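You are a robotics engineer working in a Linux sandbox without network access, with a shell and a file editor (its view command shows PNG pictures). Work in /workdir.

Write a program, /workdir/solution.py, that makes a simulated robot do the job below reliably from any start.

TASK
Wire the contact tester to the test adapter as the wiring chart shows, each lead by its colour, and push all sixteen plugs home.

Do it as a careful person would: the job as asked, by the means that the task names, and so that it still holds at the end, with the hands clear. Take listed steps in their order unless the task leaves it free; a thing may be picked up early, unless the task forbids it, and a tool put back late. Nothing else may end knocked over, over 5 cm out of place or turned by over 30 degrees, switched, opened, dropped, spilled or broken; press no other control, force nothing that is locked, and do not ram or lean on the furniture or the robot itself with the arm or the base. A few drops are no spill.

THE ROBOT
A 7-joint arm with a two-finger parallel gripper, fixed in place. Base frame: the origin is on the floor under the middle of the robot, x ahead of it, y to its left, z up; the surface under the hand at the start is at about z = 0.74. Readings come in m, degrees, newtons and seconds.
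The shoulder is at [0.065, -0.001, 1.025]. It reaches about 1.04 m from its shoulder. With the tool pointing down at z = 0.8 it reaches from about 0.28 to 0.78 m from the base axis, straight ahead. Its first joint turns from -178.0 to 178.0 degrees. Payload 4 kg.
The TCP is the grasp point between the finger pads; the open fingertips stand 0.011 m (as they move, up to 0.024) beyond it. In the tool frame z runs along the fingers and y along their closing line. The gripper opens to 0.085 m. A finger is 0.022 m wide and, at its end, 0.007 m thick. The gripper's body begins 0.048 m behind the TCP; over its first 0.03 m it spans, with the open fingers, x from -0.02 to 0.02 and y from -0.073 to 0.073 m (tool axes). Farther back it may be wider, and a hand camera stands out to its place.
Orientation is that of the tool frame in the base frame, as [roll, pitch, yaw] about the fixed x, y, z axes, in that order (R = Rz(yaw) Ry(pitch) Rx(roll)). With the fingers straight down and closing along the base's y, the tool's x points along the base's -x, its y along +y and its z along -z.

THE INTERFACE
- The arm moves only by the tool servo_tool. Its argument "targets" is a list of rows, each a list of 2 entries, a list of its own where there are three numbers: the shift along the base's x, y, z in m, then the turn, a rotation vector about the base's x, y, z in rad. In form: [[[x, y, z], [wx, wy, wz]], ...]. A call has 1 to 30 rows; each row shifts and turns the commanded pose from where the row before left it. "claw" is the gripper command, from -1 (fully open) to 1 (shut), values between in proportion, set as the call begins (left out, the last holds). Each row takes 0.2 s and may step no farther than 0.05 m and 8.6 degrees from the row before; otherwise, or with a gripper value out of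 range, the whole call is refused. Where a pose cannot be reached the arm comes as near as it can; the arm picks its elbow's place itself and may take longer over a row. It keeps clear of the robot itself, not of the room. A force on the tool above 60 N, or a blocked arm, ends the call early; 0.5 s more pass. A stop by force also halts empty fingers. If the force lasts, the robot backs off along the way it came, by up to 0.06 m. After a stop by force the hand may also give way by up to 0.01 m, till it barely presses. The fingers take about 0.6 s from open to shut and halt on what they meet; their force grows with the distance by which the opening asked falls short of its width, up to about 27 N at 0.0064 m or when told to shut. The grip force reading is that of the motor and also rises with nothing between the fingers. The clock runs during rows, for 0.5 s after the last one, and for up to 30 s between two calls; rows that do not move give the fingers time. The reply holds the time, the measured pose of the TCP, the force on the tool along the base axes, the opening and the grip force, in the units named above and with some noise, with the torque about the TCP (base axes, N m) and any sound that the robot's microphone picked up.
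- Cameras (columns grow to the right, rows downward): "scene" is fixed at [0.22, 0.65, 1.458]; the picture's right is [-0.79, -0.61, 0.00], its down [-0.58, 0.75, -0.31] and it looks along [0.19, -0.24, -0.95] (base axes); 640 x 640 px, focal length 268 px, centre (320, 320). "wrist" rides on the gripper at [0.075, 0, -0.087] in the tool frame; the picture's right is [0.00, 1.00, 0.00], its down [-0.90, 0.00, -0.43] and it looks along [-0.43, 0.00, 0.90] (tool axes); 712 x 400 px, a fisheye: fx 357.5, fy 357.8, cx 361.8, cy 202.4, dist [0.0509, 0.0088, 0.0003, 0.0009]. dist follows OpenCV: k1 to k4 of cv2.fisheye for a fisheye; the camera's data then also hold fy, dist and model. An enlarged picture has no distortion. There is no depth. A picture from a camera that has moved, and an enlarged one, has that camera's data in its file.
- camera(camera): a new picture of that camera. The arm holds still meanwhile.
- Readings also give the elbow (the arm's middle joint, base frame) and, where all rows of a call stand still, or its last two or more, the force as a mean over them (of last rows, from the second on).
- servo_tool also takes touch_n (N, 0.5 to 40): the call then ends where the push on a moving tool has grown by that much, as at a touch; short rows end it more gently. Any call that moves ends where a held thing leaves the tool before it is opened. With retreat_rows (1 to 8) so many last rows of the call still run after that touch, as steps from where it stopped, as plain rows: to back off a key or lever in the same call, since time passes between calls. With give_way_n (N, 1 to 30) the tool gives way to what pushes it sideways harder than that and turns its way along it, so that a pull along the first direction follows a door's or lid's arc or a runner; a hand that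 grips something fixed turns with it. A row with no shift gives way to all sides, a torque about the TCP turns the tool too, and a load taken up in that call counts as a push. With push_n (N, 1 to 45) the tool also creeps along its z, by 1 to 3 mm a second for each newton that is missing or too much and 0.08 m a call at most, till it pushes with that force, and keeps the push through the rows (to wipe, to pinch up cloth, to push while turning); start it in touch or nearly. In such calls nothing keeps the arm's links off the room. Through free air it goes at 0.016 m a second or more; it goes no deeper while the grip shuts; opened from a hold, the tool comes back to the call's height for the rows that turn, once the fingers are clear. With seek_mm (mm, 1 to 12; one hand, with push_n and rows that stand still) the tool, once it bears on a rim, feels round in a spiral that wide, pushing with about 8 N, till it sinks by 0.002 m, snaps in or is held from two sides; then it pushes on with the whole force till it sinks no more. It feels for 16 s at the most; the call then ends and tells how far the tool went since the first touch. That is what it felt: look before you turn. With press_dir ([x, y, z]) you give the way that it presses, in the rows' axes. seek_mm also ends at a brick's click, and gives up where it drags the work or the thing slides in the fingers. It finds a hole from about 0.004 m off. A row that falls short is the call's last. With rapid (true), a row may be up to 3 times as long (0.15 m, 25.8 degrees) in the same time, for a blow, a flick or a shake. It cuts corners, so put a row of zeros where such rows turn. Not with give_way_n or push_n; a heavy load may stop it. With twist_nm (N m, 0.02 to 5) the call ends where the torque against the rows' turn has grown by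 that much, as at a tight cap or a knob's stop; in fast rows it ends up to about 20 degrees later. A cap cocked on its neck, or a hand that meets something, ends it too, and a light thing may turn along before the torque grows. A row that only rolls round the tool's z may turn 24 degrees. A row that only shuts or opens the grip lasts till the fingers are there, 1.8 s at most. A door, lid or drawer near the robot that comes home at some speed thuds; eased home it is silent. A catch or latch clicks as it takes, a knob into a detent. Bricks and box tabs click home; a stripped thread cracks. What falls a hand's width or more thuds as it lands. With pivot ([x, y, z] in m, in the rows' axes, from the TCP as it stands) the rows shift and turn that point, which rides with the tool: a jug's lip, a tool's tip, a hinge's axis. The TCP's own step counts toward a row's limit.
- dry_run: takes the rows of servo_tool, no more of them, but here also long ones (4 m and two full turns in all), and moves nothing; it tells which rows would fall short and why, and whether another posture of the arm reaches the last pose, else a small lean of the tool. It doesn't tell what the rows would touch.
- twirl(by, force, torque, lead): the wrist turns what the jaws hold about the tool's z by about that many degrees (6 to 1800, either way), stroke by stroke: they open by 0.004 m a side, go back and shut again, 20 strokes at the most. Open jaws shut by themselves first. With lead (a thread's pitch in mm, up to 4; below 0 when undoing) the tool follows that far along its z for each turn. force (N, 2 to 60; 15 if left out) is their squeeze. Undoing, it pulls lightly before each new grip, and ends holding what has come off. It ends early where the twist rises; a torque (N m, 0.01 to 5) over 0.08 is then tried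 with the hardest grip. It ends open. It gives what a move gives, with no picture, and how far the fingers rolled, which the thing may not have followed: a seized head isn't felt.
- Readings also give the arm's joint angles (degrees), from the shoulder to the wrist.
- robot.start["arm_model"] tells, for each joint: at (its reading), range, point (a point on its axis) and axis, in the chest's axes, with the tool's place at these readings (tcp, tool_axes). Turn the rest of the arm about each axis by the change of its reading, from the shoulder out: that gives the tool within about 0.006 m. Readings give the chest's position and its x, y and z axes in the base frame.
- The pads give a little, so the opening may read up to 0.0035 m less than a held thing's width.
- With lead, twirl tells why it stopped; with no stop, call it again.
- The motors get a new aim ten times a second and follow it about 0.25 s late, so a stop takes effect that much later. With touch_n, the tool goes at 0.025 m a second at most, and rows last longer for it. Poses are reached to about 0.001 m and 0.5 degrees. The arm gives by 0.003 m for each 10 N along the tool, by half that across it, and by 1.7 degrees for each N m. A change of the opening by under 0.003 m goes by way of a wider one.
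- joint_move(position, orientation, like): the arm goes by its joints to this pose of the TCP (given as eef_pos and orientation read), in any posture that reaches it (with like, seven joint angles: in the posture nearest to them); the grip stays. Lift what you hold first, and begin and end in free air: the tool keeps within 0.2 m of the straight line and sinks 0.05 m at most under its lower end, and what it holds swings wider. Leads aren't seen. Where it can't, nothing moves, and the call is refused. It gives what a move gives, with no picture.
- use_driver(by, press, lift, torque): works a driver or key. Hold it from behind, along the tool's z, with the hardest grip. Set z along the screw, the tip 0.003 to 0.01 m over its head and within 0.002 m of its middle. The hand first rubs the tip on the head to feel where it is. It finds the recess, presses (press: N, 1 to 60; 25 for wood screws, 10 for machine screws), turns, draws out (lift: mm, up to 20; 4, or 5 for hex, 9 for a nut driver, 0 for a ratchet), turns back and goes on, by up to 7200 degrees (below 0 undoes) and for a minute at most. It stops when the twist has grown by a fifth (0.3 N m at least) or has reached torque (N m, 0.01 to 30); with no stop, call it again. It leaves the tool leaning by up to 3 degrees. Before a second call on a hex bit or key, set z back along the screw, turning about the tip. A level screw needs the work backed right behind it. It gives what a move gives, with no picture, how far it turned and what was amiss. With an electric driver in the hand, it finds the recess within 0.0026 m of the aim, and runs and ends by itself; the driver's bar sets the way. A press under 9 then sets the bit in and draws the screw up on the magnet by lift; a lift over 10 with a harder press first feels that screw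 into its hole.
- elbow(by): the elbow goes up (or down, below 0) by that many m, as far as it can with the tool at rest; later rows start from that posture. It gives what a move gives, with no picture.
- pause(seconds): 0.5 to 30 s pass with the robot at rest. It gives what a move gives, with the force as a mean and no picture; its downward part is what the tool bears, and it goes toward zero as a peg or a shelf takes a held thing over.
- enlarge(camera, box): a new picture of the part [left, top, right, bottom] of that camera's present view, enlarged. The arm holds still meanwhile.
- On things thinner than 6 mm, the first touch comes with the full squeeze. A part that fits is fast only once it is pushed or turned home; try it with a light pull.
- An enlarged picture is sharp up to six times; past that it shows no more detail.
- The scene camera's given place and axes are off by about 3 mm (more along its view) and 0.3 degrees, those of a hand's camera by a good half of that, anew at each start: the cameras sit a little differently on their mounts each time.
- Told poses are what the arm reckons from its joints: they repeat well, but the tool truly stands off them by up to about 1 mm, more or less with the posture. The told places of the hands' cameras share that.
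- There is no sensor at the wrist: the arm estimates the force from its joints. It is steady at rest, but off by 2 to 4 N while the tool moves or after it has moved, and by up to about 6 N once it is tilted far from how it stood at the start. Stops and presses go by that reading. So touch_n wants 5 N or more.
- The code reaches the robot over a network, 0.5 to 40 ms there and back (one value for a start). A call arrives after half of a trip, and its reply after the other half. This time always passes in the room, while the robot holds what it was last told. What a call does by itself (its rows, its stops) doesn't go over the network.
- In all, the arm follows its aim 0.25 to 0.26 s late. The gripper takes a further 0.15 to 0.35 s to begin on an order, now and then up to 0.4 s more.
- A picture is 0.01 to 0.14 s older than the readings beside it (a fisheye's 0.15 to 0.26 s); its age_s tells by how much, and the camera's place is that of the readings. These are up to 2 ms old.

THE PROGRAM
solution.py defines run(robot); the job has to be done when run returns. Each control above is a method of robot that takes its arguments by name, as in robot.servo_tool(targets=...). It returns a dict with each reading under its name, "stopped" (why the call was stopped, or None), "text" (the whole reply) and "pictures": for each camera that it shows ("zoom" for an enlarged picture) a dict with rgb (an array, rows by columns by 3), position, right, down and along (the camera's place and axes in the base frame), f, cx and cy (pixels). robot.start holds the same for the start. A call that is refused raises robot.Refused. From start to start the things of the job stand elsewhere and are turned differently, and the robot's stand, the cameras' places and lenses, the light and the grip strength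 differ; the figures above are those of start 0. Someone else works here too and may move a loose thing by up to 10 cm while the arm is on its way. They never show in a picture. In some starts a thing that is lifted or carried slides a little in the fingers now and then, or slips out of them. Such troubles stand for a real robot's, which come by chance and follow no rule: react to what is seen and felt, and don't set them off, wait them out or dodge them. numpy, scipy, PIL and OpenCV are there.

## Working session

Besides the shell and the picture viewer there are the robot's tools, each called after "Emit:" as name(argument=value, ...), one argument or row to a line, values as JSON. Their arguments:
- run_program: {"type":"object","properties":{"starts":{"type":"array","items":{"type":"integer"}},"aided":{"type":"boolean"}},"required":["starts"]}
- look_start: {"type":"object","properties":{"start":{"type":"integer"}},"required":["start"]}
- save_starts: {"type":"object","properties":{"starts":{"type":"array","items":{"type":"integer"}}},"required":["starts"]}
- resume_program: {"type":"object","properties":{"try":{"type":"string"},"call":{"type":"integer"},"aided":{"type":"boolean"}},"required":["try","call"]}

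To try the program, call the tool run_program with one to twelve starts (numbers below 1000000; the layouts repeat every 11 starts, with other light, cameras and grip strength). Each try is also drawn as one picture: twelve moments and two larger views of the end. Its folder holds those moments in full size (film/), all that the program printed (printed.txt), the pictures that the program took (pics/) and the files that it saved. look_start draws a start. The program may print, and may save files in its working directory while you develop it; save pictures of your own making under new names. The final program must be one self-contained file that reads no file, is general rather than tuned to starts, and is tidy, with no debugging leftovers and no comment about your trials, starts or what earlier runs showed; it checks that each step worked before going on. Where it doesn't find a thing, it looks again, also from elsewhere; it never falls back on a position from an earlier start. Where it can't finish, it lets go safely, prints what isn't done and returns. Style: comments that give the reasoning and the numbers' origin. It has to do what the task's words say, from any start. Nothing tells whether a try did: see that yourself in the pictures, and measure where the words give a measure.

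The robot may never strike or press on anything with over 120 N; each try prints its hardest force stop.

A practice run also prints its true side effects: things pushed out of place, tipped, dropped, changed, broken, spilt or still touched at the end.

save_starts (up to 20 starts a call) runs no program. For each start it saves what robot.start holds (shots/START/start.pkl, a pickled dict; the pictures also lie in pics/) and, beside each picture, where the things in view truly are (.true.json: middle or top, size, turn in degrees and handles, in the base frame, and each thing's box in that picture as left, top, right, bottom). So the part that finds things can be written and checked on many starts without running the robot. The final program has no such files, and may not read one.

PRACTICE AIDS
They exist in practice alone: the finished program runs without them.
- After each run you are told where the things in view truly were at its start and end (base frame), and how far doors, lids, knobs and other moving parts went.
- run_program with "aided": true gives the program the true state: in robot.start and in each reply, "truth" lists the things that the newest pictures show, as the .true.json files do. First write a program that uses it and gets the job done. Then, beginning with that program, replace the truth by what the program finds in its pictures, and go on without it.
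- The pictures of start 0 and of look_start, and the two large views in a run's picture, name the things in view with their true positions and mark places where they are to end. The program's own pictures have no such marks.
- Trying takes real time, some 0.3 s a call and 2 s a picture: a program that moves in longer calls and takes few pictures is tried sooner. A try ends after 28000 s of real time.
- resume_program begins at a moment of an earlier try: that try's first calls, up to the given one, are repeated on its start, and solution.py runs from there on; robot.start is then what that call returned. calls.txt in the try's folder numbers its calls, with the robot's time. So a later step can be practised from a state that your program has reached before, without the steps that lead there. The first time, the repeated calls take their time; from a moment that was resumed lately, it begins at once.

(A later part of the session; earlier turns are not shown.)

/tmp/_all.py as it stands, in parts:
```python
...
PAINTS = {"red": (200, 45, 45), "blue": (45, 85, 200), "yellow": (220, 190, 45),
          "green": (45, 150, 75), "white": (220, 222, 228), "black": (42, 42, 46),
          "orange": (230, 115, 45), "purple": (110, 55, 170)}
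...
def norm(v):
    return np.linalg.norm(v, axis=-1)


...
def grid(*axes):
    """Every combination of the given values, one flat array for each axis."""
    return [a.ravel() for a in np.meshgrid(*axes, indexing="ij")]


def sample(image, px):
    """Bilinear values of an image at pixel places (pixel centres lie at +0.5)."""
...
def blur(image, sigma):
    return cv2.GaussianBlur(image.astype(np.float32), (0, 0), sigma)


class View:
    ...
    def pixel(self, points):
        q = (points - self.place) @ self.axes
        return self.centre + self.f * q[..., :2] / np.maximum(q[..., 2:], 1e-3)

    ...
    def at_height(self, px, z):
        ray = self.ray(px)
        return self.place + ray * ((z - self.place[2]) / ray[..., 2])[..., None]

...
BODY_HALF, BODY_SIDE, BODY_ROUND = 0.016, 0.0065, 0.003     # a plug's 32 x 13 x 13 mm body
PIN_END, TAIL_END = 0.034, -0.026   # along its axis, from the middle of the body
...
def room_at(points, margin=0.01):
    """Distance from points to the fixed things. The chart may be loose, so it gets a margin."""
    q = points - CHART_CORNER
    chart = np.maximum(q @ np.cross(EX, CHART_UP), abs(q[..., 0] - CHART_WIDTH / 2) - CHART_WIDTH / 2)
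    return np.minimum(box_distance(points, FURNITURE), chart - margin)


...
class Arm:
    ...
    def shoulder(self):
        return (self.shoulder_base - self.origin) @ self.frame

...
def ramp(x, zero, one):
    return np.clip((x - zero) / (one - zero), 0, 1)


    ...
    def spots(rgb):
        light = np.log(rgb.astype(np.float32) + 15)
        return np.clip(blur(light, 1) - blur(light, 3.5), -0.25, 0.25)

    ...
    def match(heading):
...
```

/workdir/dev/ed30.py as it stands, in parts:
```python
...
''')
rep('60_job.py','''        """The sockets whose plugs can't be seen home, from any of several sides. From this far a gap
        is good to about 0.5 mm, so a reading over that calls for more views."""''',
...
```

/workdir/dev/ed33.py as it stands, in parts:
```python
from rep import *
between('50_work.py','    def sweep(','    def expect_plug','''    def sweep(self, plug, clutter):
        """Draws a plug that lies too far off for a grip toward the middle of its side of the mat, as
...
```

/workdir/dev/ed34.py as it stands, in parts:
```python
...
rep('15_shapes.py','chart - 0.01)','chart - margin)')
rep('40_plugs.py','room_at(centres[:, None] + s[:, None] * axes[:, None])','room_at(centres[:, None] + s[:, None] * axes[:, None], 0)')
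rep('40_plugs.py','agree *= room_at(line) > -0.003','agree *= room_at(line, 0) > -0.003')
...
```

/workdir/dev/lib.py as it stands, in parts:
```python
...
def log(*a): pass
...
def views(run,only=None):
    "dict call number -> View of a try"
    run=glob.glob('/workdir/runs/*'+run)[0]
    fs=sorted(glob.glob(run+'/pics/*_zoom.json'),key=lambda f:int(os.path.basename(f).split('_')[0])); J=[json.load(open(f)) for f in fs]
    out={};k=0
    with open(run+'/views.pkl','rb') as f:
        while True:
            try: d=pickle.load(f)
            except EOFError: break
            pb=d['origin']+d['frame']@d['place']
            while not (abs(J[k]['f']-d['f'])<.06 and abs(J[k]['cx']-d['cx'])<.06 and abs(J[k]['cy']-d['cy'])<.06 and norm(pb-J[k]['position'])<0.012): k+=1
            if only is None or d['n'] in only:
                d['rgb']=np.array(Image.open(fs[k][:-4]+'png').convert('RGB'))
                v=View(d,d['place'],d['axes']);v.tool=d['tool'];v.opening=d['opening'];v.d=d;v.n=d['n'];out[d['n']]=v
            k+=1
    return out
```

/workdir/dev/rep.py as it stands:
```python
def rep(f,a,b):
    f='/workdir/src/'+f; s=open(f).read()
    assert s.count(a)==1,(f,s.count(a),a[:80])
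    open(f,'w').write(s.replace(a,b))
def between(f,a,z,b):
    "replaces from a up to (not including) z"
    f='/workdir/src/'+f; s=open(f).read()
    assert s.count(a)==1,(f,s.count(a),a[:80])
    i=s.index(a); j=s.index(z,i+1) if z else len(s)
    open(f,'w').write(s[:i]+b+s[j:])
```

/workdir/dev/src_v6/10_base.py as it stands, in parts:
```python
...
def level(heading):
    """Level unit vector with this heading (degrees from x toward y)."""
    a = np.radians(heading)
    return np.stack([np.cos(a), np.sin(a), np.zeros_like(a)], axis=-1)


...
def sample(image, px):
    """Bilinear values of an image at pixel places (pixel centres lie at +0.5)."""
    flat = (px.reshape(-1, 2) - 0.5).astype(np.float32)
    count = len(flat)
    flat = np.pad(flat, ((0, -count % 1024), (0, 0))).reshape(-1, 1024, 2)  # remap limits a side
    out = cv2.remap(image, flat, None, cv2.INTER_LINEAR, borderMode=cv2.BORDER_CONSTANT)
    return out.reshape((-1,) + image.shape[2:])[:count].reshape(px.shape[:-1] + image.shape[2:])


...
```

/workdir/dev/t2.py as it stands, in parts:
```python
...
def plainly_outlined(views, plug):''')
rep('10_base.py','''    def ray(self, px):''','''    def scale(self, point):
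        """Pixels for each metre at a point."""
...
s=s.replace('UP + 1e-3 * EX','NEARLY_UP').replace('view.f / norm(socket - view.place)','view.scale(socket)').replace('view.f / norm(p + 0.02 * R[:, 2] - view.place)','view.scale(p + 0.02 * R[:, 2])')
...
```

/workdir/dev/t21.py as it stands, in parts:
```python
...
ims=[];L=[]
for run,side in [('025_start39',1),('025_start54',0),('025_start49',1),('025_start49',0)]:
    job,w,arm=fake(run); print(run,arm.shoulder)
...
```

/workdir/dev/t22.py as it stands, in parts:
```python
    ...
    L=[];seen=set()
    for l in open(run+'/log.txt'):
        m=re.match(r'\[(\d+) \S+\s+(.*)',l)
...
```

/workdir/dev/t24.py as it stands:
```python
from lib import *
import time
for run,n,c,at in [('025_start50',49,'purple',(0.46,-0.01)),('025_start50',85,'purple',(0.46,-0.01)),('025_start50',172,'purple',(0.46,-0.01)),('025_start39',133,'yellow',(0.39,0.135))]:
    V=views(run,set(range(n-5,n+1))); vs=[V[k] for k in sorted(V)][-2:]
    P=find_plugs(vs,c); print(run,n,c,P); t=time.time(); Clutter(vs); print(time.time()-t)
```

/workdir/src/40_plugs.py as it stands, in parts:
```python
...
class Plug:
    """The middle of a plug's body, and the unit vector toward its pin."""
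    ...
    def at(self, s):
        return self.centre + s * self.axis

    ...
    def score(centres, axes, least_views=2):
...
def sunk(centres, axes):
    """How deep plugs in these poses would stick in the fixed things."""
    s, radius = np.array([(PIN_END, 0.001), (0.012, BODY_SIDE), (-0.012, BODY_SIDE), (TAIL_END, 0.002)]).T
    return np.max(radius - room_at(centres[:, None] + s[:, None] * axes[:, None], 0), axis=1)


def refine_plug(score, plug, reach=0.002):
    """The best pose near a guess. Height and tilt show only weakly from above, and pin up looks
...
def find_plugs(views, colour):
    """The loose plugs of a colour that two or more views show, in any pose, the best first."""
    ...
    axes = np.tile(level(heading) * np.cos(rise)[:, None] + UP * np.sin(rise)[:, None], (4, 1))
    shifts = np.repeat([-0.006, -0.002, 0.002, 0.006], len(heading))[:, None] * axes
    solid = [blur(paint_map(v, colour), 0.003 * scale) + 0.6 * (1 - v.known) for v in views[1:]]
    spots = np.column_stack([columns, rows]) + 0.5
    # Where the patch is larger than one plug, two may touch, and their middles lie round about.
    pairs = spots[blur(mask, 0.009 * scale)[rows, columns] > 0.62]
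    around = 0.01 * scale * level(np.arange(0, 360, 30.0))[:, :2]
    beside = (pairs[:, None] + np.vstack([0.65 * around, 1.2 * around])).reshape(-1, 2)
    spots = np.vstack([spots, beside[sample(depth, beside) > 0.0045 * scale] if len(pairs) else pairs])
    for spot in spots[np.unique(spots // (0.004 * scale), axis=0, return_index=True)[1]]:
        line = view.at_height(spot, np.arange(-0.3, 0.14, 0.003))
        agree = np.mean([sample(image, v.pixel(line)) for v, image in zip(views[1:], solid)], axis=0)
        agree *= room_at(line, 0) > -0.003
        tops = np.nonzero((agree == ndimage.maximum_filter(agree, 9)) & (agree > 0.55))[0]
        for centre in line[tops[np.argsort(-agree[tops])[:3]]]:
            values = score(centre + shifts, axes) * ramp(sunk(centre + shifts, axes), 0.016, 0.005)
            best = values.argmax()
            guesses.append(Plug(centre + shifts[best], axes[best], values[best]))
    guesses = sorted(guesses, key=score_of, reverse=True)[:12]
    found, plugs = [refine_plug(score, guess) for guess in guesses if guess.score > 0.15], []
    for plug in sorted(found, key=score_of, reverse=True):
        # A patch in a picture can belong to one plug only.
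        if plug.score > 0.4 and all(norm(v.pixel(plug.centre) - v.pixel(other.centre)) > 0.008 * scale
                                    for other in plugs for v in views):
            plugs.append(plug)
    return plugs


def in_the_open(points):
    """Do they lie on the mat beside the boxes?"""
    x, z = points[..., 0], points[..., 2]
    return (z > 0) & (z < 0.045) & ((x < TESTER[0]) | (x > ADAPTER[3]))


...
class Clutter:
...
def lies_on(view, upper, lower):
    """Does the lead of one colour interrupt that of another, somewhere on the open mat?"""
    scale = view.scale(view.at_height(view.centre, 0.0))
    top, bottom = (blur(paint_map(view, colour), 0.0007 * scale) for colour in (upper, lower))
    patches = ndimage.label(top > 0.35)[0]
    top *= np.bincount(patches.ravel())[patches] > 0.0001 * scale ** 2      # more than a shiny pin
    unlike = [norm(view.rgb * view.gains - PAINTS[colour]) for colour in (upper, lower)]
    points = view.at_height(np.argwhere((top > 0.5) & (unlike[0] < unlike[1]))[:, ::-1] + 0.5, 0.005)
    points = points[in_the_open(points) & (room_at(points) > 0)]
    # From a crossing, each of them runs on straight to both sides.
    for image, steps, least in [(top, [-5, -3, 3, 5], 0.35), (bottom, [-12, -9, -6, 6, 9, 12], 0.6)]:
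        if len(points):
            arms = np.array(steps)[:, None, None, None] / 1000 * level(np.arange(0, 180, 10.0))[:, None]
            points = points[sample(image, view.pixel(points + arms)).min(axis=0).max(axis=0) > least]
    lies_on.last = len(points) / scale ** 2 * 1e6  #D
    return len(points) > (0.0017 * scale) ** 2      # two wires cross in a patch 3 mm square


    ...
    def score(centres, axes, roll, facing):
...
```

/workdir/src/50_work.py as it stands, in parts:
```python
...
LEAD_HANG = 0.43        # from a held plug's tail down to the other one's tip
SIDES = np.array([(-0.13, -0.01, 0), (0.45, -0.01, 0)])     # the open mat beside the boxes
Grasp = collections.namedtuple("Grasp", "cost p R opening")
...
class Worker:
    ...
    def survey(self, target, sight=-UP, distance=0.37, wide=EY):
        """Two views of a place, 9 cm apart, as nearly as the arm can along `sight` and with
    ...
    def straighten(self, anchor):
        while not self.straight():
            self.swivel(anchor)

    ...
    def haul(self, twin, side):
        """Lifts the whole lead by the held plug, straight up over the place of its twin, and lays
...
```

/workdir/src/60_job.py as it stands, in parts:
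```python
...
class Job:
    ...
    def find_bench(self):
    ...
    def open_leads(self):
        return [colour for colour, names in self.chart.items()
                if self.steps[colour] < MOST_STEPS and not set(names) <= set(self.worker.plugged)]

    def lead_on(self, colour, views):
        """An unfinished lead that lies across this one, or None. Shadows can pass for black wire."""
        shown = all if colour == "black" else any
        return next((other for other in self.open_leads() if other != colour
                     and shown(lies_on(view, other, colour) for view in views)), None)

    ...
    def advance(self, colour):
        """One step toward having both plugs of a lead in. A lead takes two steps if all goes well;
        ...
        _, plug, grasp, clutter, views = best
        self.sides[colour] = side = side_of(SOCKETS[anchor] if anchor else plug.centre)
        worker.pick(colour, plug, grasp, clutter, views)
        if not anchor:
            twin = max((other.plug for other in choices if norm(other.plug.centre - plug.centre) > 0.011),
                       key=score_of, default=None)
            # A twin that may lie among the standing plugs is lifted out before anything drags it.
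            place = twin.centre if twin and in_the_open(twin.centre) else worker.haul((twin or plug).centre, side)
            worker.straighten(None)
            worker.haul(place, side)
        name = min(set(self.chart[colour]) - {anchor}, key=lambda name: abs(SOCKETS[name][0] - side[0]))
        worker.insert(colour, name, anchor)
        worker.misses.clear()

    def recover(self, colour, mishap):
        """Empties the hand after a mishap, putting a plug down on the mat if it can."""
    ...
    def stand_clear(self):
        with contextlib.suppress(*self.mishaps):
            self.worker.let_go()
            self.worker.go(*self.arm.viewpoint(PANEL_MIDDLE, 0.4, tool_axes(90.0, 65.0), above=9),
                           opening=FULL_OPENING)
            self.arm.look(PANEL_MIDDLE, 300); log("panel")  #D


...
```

```bash
cd /workdir/dev; cat > ed35.py <<'EOF'
from rep import *
rep('10_base.py','((0, -count % 1024), (0, 0))).reshape(-1, 1024, 2)  # remap limits a side','((0, 1024 - count % 1024), (0, 0))).reshape(-1, 1024, 2)  # remap limits a side')
rep('40_plugs.py','> 0.0045 * scale] if len(pairs) else pairs])','> 0.0045 * scale]])')
rep('40_plugs.py','''        if len(points):
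            arms = np.array(steps)[:, None, None, None] / 1000 * level(np.arange(0, 180, 10.0))[:, None]
            points = points[''','''        arms = np.array(steps)[:, None, None, None] / 1000 * level(np.arange(0, 180, 10.0))[:, None]
        points = points[''')
EOF
python3 ed35.py; cat > t25.py <<'EOF'
from lib import *
import re,time
T=[]
for run in ['025_start44','025_start48','025_start53','025_start54']:
    L=[]
    for l in open('/workdir/runs/'+run+'/log.txt'):
        m=re.match(r'\[(\d+) \S+\s+(\w+) x (.*)',l)
        if m: L.append((int(m[1]),m[2],m[3]))
    for n,c,old in L:
        V=views(run,set(range(n-5,n+1))); vs=[V[k] for k in sorted(V)][-2:]
        t=time.time(); P=find_plugs(vs,c); T.append(time.time()-t)
        a=[float(x) for x in re.findall(r' s([\d.]+)\)',old)]; b=[p.score for p in P]
        a=[x for x in a if x>.5]; b=[x for x in b if x>.505]
        if len(a)!=len(b) or np.any(abs(np.subtract(a,b))>.04): print(run,n,c,'\n   ',old[:250],'\n   ',str(P)[:250],flush=True)
print(len(T),np.mean(T),np.max(T))
EOF
timeout 560 python3 t25.py
```

```text
025_start44 26 purple 
    [Plug([466.7  61.    6.5] h-179 up0 s0.89), Plug([471.9  34.6   6.5] h-179 up0 s0.89)] 
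    [Plug([466.7  61.    6.5] h-179 up0 s0.89), Plug([471.9  34.6   6.5] h-179 up0 s0.89), Plug([469.7  36.3  74.3] h10 up-53 s0.61)]
025_start44 190 blue 
    [Plug([-79.8  23.7   6.5] h10 up0 s0.89), Plug([-86.5  63.    6.5] h10 up0 s0.88)] 
    [Plug([-79.8  23.7   6.5] h10 up0 s0.89), Plug([-86.6  62.9   6.5] h9 up0 s0.88), Plug([-86.8  29.2 111. ] h14 up-28 s0.51), Plug([-108.8   61.3    6.5] h176 up0 s0.44)]
025_start44 318 green 
    [Plug([-107.7   35.4    6.5] h134 up0 s0.87)] 
    [Plug([-107.7   35.4    6.5] h134 up0 s0.87), Plug([146.4   0.6  68.6] h3 up-31 s0.54)]
025_start44 360 black 
    [Plug([ 449.9 -145.8    6.5] h155 up0 s0.83), Plug([ 465.9 -108.8    6.5] h155 up0 s0.77)] 
    [Plug([ 449.9 -145.8    6.5] h155 up0 s0.83), Plug([ 465.9 -108.8    6.5] h155 up0 s0.77), Plug([158.7  67.8  42.9] h91 up-10 s0.56), Plug([176.2 -22.7  60.4] h-100 up-24 s0.50), Plug([172.6  23.5  56.5] h-76 up0 s0.46), Plug([195.5 -47.8  83.9] h-41
025_start44 405 black 
    [Plug([462.4  14.9   6.5] h39 up0 s0.81)] 
    [Plug([462.4  14.9   6.5] h39 up0 s0.81), Plug([160.4 -95.1  44.2] h-100 up-23 s0.71), Plug([179.6 -51.9  68.7] h-119 up-17 s0.62), Plug([175.2 -20.4  63.2] h90 up16 s0.60), Plug([158.8  68.   42.8] h92 up-12 s0.54), Plug([162.8  22.8  45. ] h-74 up0
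025_start48 350 green 
    [Plug([-201.9   60.7    6.5] h162 up0 s0.90)] 
    [Plug([-201.9   60.7    6.5] h162 up0 s0.90), Plug([124.8   1.   73.9] h-9 up2 s0.56), Plug([119.   -3.1  56.5] h-171 up0 s0.46)]
025_start48 391 black 
    [Plug([ 428.8 -147.7    6.5] h169 up0 s0.86), Plug([ 436.  -108.2    6.5] h168 up0 s0.82)] 
    [Plug([ 428.8 -147.7    6.5] h169 up0 s0.86), Plug([ 436.  -108.2    6.5] h168 up0 s0.82), Plug([181.2 -22.4  67.8] h100 up-2 s0.63), Plug([160.5  68.5  45.1] h100 up-20 s0.56)]
025_start48 435 black 
    [Plug([444.8 -43.8   6.5] h41 up0 s0.81)] 
    [Plug([444.8 -43.8   6.5] h41 up0 s0.81), Plug([160.8 -93.3  41.3] h-91 up-21 s0.58), Plug([162.   69.   45.4] h109 up-29 s0.55), Plug([170.4  18.7  56.5] h-105 up0 s0.50), Plug([177.2 -16.8  64.7] h52 up45 s0.45), Plug([172.9  30.4  56.5] h-76 up0 s
025_start53 357 black 
    [Plug([ 409.5 -149.7    6.5] h163 up0 s0.87), Plug([ 420.9 -111.4    6.5] h163 up0 s0.85)] 
    [Plug([ 409.5 -149.7    6.5] h163 up0 s0.87), Plug([ 420.9 -111.4    6.5] h163 up0 s0.85), Plug([169.8 -20.4  56.5] h105 up0 s0.65), Plug([159.3  67.6  42.7] h86 up17 s0.52), Plug([175.4 -12.1  56.5] h87 up0 s0.50), Plug([348.  133.5  94.1] h-54 up46
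025_start54 273 blue 
    [Plug([-149.9   34.3    6.5] h109 up0 s0.66), Plug([23.9 -1.5 91.1] h151 up-82 s0.65)] 
    [Plug([-150.3   32.7   16.6] h110 up1 s0.69), Plug([ 29.2  -4.1 110.2] h-4 up-41 s0.59), Plug([33.3 -0.6 86.1] h-172 up42 s0.57), Plug([ 16.5 -10.2 114.3] h-41 up-64 s0.48)]
025_start54 326 blue 
    [Plug([-165.8  -42.1   14. ] h109 up0 s0.76)] 
    [Plug([-166.1  -42.1   13.5] h109 up0 s0.76), Plug([20.2 -1.9 97.1] h150 up-83 s0.64), Plug([32.  -0.7 88.2] h-173 up42 s0.51), Plug([ 19.6 -10.4 113.8] h-36 up-60 s0.46)]
025_start54 330 white 
    [Plug([-120.     3.    17.4] h119 up-31 s0.71)] 
    [Plug([-120.     3.    17.4] h119 up-31 s0.71), Plug([ -8.8 -60.9  84.1] h31 up-85 s0.60), Plug([-33.  -94.4  48.7] h-93 up-13 s0.49), Plug([-33.2  64.   48.5] h93 up-3 s0.47), Plug([  2.3 -68.1  81.1] h-25 up-41 s0.43)]
025_start54 371 blue 
    [Plug([  41.1 -101.3   64.1] h-174 up30 s0.65), Plug([38.8  0.2 86.8] h5 up-40 s0.64)] 
    [Plug([38.8  0.2 86.6] h5 up-40 s0.64), Plug([  39.3 -100.8   66.2] h-174 up28 s0.64), Plug([19.1 -2.2 99.5] h170 up-78 s0.59), Plug([55.6 -1.9 73.9] h-10 up-20 s0.52)]
025_start54 379 blue 
    [] 
    [Plug([54.5 -1.9 72.5] h-9 up-19 s0.54), Plug([ 60.1 -99.4  61.1] h11 up13 s0.46)]
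025_start54 447 blue 
    [] 
    [Plug([32.2  0.3 91.6] h13 up-39 s0.57), Plug([ 29.6  -0.  109.2] h3 up-42 s0.53), Plug([ 13.3  -2.3 105.6] h-175 up20 s0.48), Plug([-51.6   6.5  32.7] h-173 up-69 s0.48)]
025_start54 455 blue 
    [Plug([-54.  -18.1  25.2] h-137 up-37 s0.51)] 
    [Plug([-60.1 -18.9  18.8] h-131 up-30 s0.52), Plug([41.1 -0.8 70.7] h178 up-37 s0.51), Plug([-22.9  -1.7  73.4] h176 up-32 s0.42)]
025_start54 658 black 
    [Plug([ 474.1 -145.8    6.5] h-159 up0 s0.90), Plug([ 461.2 -108.2    6.5] h-161 up0 s0.86)] 
    [Plug([ 474.1 -145.8    6.5] h-159 up0 s0.90), Plug([ 461.2 -108.2    6.5] h-161 up0 s0.86), Plug([162.2  68.4  47.2] h111 up-30 s0.64), Plug([167.5 -62.4  56.5] h-107 up0 s0.50), Plug([162.2  51.1  46.1] h-72 up8 s0.43), Plug([379.  145.7  49.5] h92
025_start54 708 black 
    [Plug([468.6  16.7   6.5] h60 up0 s0.62)] 
    [Plug([468.6  16.7   6.5] h60 up0 s0.62), Plug([181.   19.7  69.9] h-88 up17 s0.51), Plug([167.1 -21.7  52.6] h73 up31 s0.49), Plug([168.  -87.1  54.2] h43 up49 s0.46), Plug([292.6 -60.9  82.7] h31 up34 s0.41), Plug([174.6  41.3  56.1] h170 up-53 s0.
025_start54 951 blue 
    [] 
    [Plug([-45.2 -15.6  43.2] h-27 up-59 s0.55), Plug([-49.7 -22.2  30.2] h-109 up-54 s0.40)]
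92 0.8570944381796796 5.791549205780029
```

```bash
cd /workdir/dev; cat > ed36.py <<'EOF'
from rep import *
between('40_plugs.py','    # Where the patch is larger than one plug','    guesses = sorted(','''    # A patch that is larger than a plug may be two that touch on the mat, with middles round about.
    pairs = view.at_height(spots[blur(mask, 0.009 * scale)[rows, columns] > 0.62], BODY_SIDE)
    radius, bearing = grid([BODY_SIDE, 0.012], np.arange(0, 360, 30.0))
    beside = (pairs[:, None] + radius[:, None] * level(bearing)).reshape(-1, 3)
    centres = list(beside[in_the_open(beside) & (sample(depth, view.pixel(beside)) > 0.0045 * scale)])
    for spot in spots[np.unique(spots // (0.006 * scale), axis=0, return_index=True)[1]]:
        line = view.at_height(spot, np.arange(-0.3, 0.14, 0.003))
        agree = np.mean([sample(image, v.pixel(line)) for v, image in zip(views[1:], solid)], axis=0)
        agree *= room_at(line, 0) > -0.003
        tops = np.nonzero((agree == ndimage.maximum_filter(agree, 9)) & (agree > 0.55))[0]
        centres += list(line[tops[np.argsort(-agree[tops])[:3]]])
    for centre in centres:
        values = score(centre + shifts, axes) * ramp(sunk(centre + shifts, axes), 0.016, 0.005)
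        best = values.argmax()
        guesses.append(Plug(centre + shifts[best], axes[best], values[best]))
''')
EOF
python3 ed36.py; python3 t24.py; timeout 500 python3 t25.py
```

```text
025_start50 49 purple [Plug([461.9   5.3   6.5] h-150 up0 s0.74), Plug([451.2 -15.3   6.5] h-154 up0 s0.68)]
3.9432106018066406
025_start50 85 purple [Plug([461.3   6.6   6.5] h-148 up0 s0.76), Plug([450.4 -14.    6.5] h-156 up0 s0.70)]
3.957585573196411
025_start50 172 purple [Plug([460.2   7.2   6.5] h-149 up0 s0.75), Plug([450.7 -13.2   6.5] h-155 up0 s0.67)]
3.5850913524627686
025_start39 133 yellow [Plug([393.4 144.2   6.5] h124 up0 s0.81), Plug([384.2 128.6   6.5] h113 up0 s0.81), Plug([403.3 126.2   6.5] h-68 up0 s0.45)]
3.5815939903259277
025_start44 26 purple 
    [Plug([466.7  61.    6.5] h-179 up0 s0.89), Plug([471.9  34.6   6.5] h-179 up0 s0.89)] 
    [Plug([466.7  61.    6.5] h-179 up0 s0.89), Plug([471.9  34.6   6.5] h-179 up0 s0.89), Plug([469.7  36.3  74.3] h10 up-53 s0.61)]
025_start44 190 blue 
    [Plug([-79.8  23.7   6.5] h10 up0 s0.89), Plug([-86.5  63.    6.5] h10 up0 s0.88)] 
    [Plug([-79.8  23.7   6.5] h10 up0 s0.89), Plug([-86.6  62.9   6.5] h9 up0 s0.88), Plug([-86.8  29.2 111. ] h14 up-28 s0.51), Plug([-107.1   61.2    6.5] h-166 up0 s0.40)]
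025_start44 318 green 
    [Plug([-107.7   35.4    6.5] h134 up0 s0.87)] 
    [Plug([-107.7   35.4    6.5] h134 up0 s0.87), Plug([146.4   0.6  68.6] h3 up-31 s0.54)]
025_start44 360 black 
    [Plug([ 449.9 -145.8    6.5] h155 up0 s0.83), Plug([ 465.9 -108.8    6.5] h155 up0 s0.77)] 
    [Plug([ 449.9 -145.8    6.5] h155 up0 s0.83), Plug([ 465.9 -108.8    6.5] h155 up0 s0.77), Plug([158.7  67.8  42.9] h91 up-10 s0.56), Plug([176.2 -22.7  60.4] h-100 up-24 s0.50), Plug([163.9  22.2  46.1] h-87 up-14 s0.47), Plug([195.5 -47.8  83.9] h-
025_start44 405 black 
    [Plug([462.4  14.9   6.5] h39 up0 s0.81)] 
    [Plug([462.4  14.9   6.5] h39 up0 s0.81), Plug([160.4 -95.1  44.2] h-100 up-23 s0.71), Plug([179.6 -51.9  68.7] h-119 up-17 s0.62), Plug([175.2 -20.4  63.2] h90 up16 s0.60), Plug([159.1  68.2  43.1] h92 up-13 s0.54), Plug([161.8  11.8  40.1] h-111 up
025_start44 488 white 
    [Plug([-135.7   25.7    6.5] h126 up0 s0.91)] 
    [Plug([-135.7   25.7    6.5] h126 up0 s0.91), Plug([31.9 48.2 56.5] h173 up0 s0.55), Plug([-13.4 -56.9  94.7] h147 up33 s0.50), Plug([104.   47.8  56.5] h-21 up0 s0.42)]
025_start48 350 green 
    [Plug([-201.9   60.7    6.5] h162 up0 s0.90)] 
    [Plug([-201.9   60.7    6.5] h162 up0 s0.90), Plug([124.8   1.   73.9] h-9 up2 s0.56), Plug([119.   -3.1  56.5] h-171 up0 s0.46), Plug([-181.9   52.5    6.5] h-30 up0 s0.44)]
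025_start48 391 black 
    [Plug([ 428.8 -147.7    6.5] h169 up0 s0.86), Plug([ 436.  -108.2    6.5] h168 up0 s0.82)] 
    [Plug([ 428.8 -147.7    6.5] h169 up0 s0.86), Plug([ 436.  -108.2    6.5] h168 up0 s0.82), Plug([160.5  68.5  45.1] h100 up-20 s0.56), Plug([171.4 -88.3  56.2] h17 up53 s0.52), Plug([166.7 -16.6  52.7] h54 up45 s0.42), Plug([349.3 132.3  98.6] h-57 u
025_start48 435 black 
    [Plug([444.8 -43.8   6.5] h41 up0 s0.81)] 
    [Plug([444.8 -43.8   6.5] h41 up0 s0.81), Plug([160.8 -93.3  41.3] h-91 up-21 s0.58), Plug([200.5 -71.   82.8] h41 up20 s0.51), Plug([177.2 -16.8  64.7] h52 up45 s0.45), Plug([164.1  33.3  46.1] h-76 up-1 s0.45)]
025_start53 357 black 
    [Plug([ 409.5 -149.7    6.5] h163 up0 s0.87), Plug([ 420.9 -111.4    6.5] h163 up0 s0.85)] 
    [Plug([ 409.5 -149.7    6.5] h163 up0 s0.87), Plug([ 420.9 -111.4    6.5] h163 up0 s0.85), Plug([172.8 -19.9  58.6] h45 up45 s0.55), Plug([348.  133.5  94.1] h-54 up46 s0.48), Plug([353.5 136.5 122.2] h-81 up-4 s0.43), Plug([160.9  33.6  43. ] h80 up
025_start53 403 black 
    [Plug([420.2  41.7   6.5] h58 up0 s0.89)] 
    [Plug([420.2  41.7   6.5] h58 up0 s0.89), Plug([340.7 141.   67.7] h-63 up-82 s0.51), Plug([379.9 120.8  31. ] h-80 up-27 s0.41)]
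025_start54 273 blue 
    [Plug([-149.9   34.3    6.5] h109 up0 s0.66), Plug([23.9 -1.5 91.1] h151 up-82 s0.65)] 
    [Plug([-150.5   32.7   16.5] h111 up-0 s0.69), Plug([29.9 -0.2 80.5] h-175 up23 s0.55), Plug([-144.4   13.3    6.5] h-82 up0 s0.42)]
025_start54 379 blue 
    [] 
    [Plug([54.5 -1.9 72.5] h-9 up-19 s0.54), Plug([ 60.1 -99.4  61.1] h11 up13 s0.46)]
025_start54 455 blue 
    [Plug([-54.  -18.1  25.2] h-137 up-37 s0.51)] 
    [Plug([-54.  -18.1  25.2] h-137 up-37 s0.51), Plug([41.1 -0.8 70.7] h178 up-37 s0.51)]
025_start54 658 black 
    [Plug([ 474.1 -145.8    6.5] h-159 up0 s0.90), Plug([ 461.2 -108.2    6.5] h-161 up0 s0.86)] 
    [Plug([ 474.1 -145.8    6.5] h-159 up0 s0.90), Plug([ 461.2 -108.2    6.5] h-161 up0 s0.86), Plug([162.1  68.3  47.3] h110 up-28 s0.63), Plug([472.1 -93.4  95.8] h-6 up-57 s0.52)]
025_start54 708 black 
    [Plug([468.6  16.7   6.5] h60 up0 s0.62)] 
    [Plug([468.6  16.7   6.5] h60 up0 s0.62), Plug([181.   19.7  69.9] h-88 up17 s0.51), Plug([168.  -87.1  54.2] h43 up49 s0.46), Plug([292.6 -60.9  82.7] h31 up34 s0.41)]
025_start54 947 blue 
    [Plug([-39.9  -8.5  41.8] h-151 up-58 s0.68)] 
    [Plug([-40.2 -14.9  56.5] h-128 up0 s0.51), Plug([-40.7  19.4   6.5] h-154 up0 s0.40)]
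92 0.8222276827563411 16.36851215362549
```

```bash
cd /workdir/dev; cat > ed37.py <<'EOF'
from rep import *
between('40_plugs.py','    guesses = sorted(guesses','    for plug in sorted(found','''    guesses.sort(key=score_of, reverse=True)
    guesses = [guess for i, guess in enumerate(guesses) if guess.score > 0.15
               and all(norm(guess.at(PIN_END) - other.at(PIN_END)) > 0.008 for other in guesses[:i])]
    found, plugs = [refine_plug(score, guess) for guess in guesses[:12]], []
''')
rep('60_job.py','''            worker.straighten(None)
            worker.haul(place, side)
''','''            if twin and in_the_open(twin.at(-LOOP)) and self.lead_on(colour, views):
                place = twin.at(-LOOP)      # it is drawn out under the other lead, which stays down
            worker.straighten(None)
            worker.haul(place, side)
''')
rep('50_work.py','''SIDES = np''','''LOOP = 0.17             # from the plugs of a lead that lies folded to its bend
SIDES = np''')
EOF
python3 ed37.py; python3 t24.py; cat > e15.py <<'EOF'
def run(robot):
    job = Job(robot); job.find_bench(); w, arm = job.worker, job.arm
    job.chart = dict(zip(PAINTS, zip("12345678", "CFAHBGDE")))
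    job.sides = {c: SIDES[int(c in ("red", "yellow", "black", "purple"))] for c in PAINTS}
    want = ("purple", "yellow") if arm.shoulder[0] < 0.1 else ("blue", "white")
    for _ in range(10):
        todo = [c for c in want if c in job.open_leads()]
        if not todo or arm.reply["time_s"] > 800: break
        colour, job.urgent = job.urgent or todo[0], None
        try: job.advance(colour)
        except job.mishaps as m: job.recover(colour, m)
    job.survey(job.sides[want[0]]); job.stand_clear()
EOF
./mk.sh dev/e15.py
```

```text
025_start50 49 purple [Plug([461.8   5.3   6.5] h-150 up0 s0.74), Plug([451.2 -15.3   6.5] h-154 up0 s0.68)]
3.905221700668335
025_start50 85 purple [Plug([461.3   6.6   6.5] h-148 up0 s0.76), Plug([450.4 -14.    6.5] h-156 up0 s0.70)]
3.9360978603363037
025_start50 172 purple [Plug([460.2   7.2   6.5] h-149 up0 s0.75), Plug([450.7 -13.2   6.5] h-155 up0 s0.67)]
2.985203981399536
025_start39 133 yellow [Plug([393.4 144.2   6.5] h124 up0 s0.81), Plug([384.2 128.6   6.5] h113 up0 s0.81), Plug([403.3 126.2   6.5] h-68 up0 s0.45)]
3.2146308422088623
```

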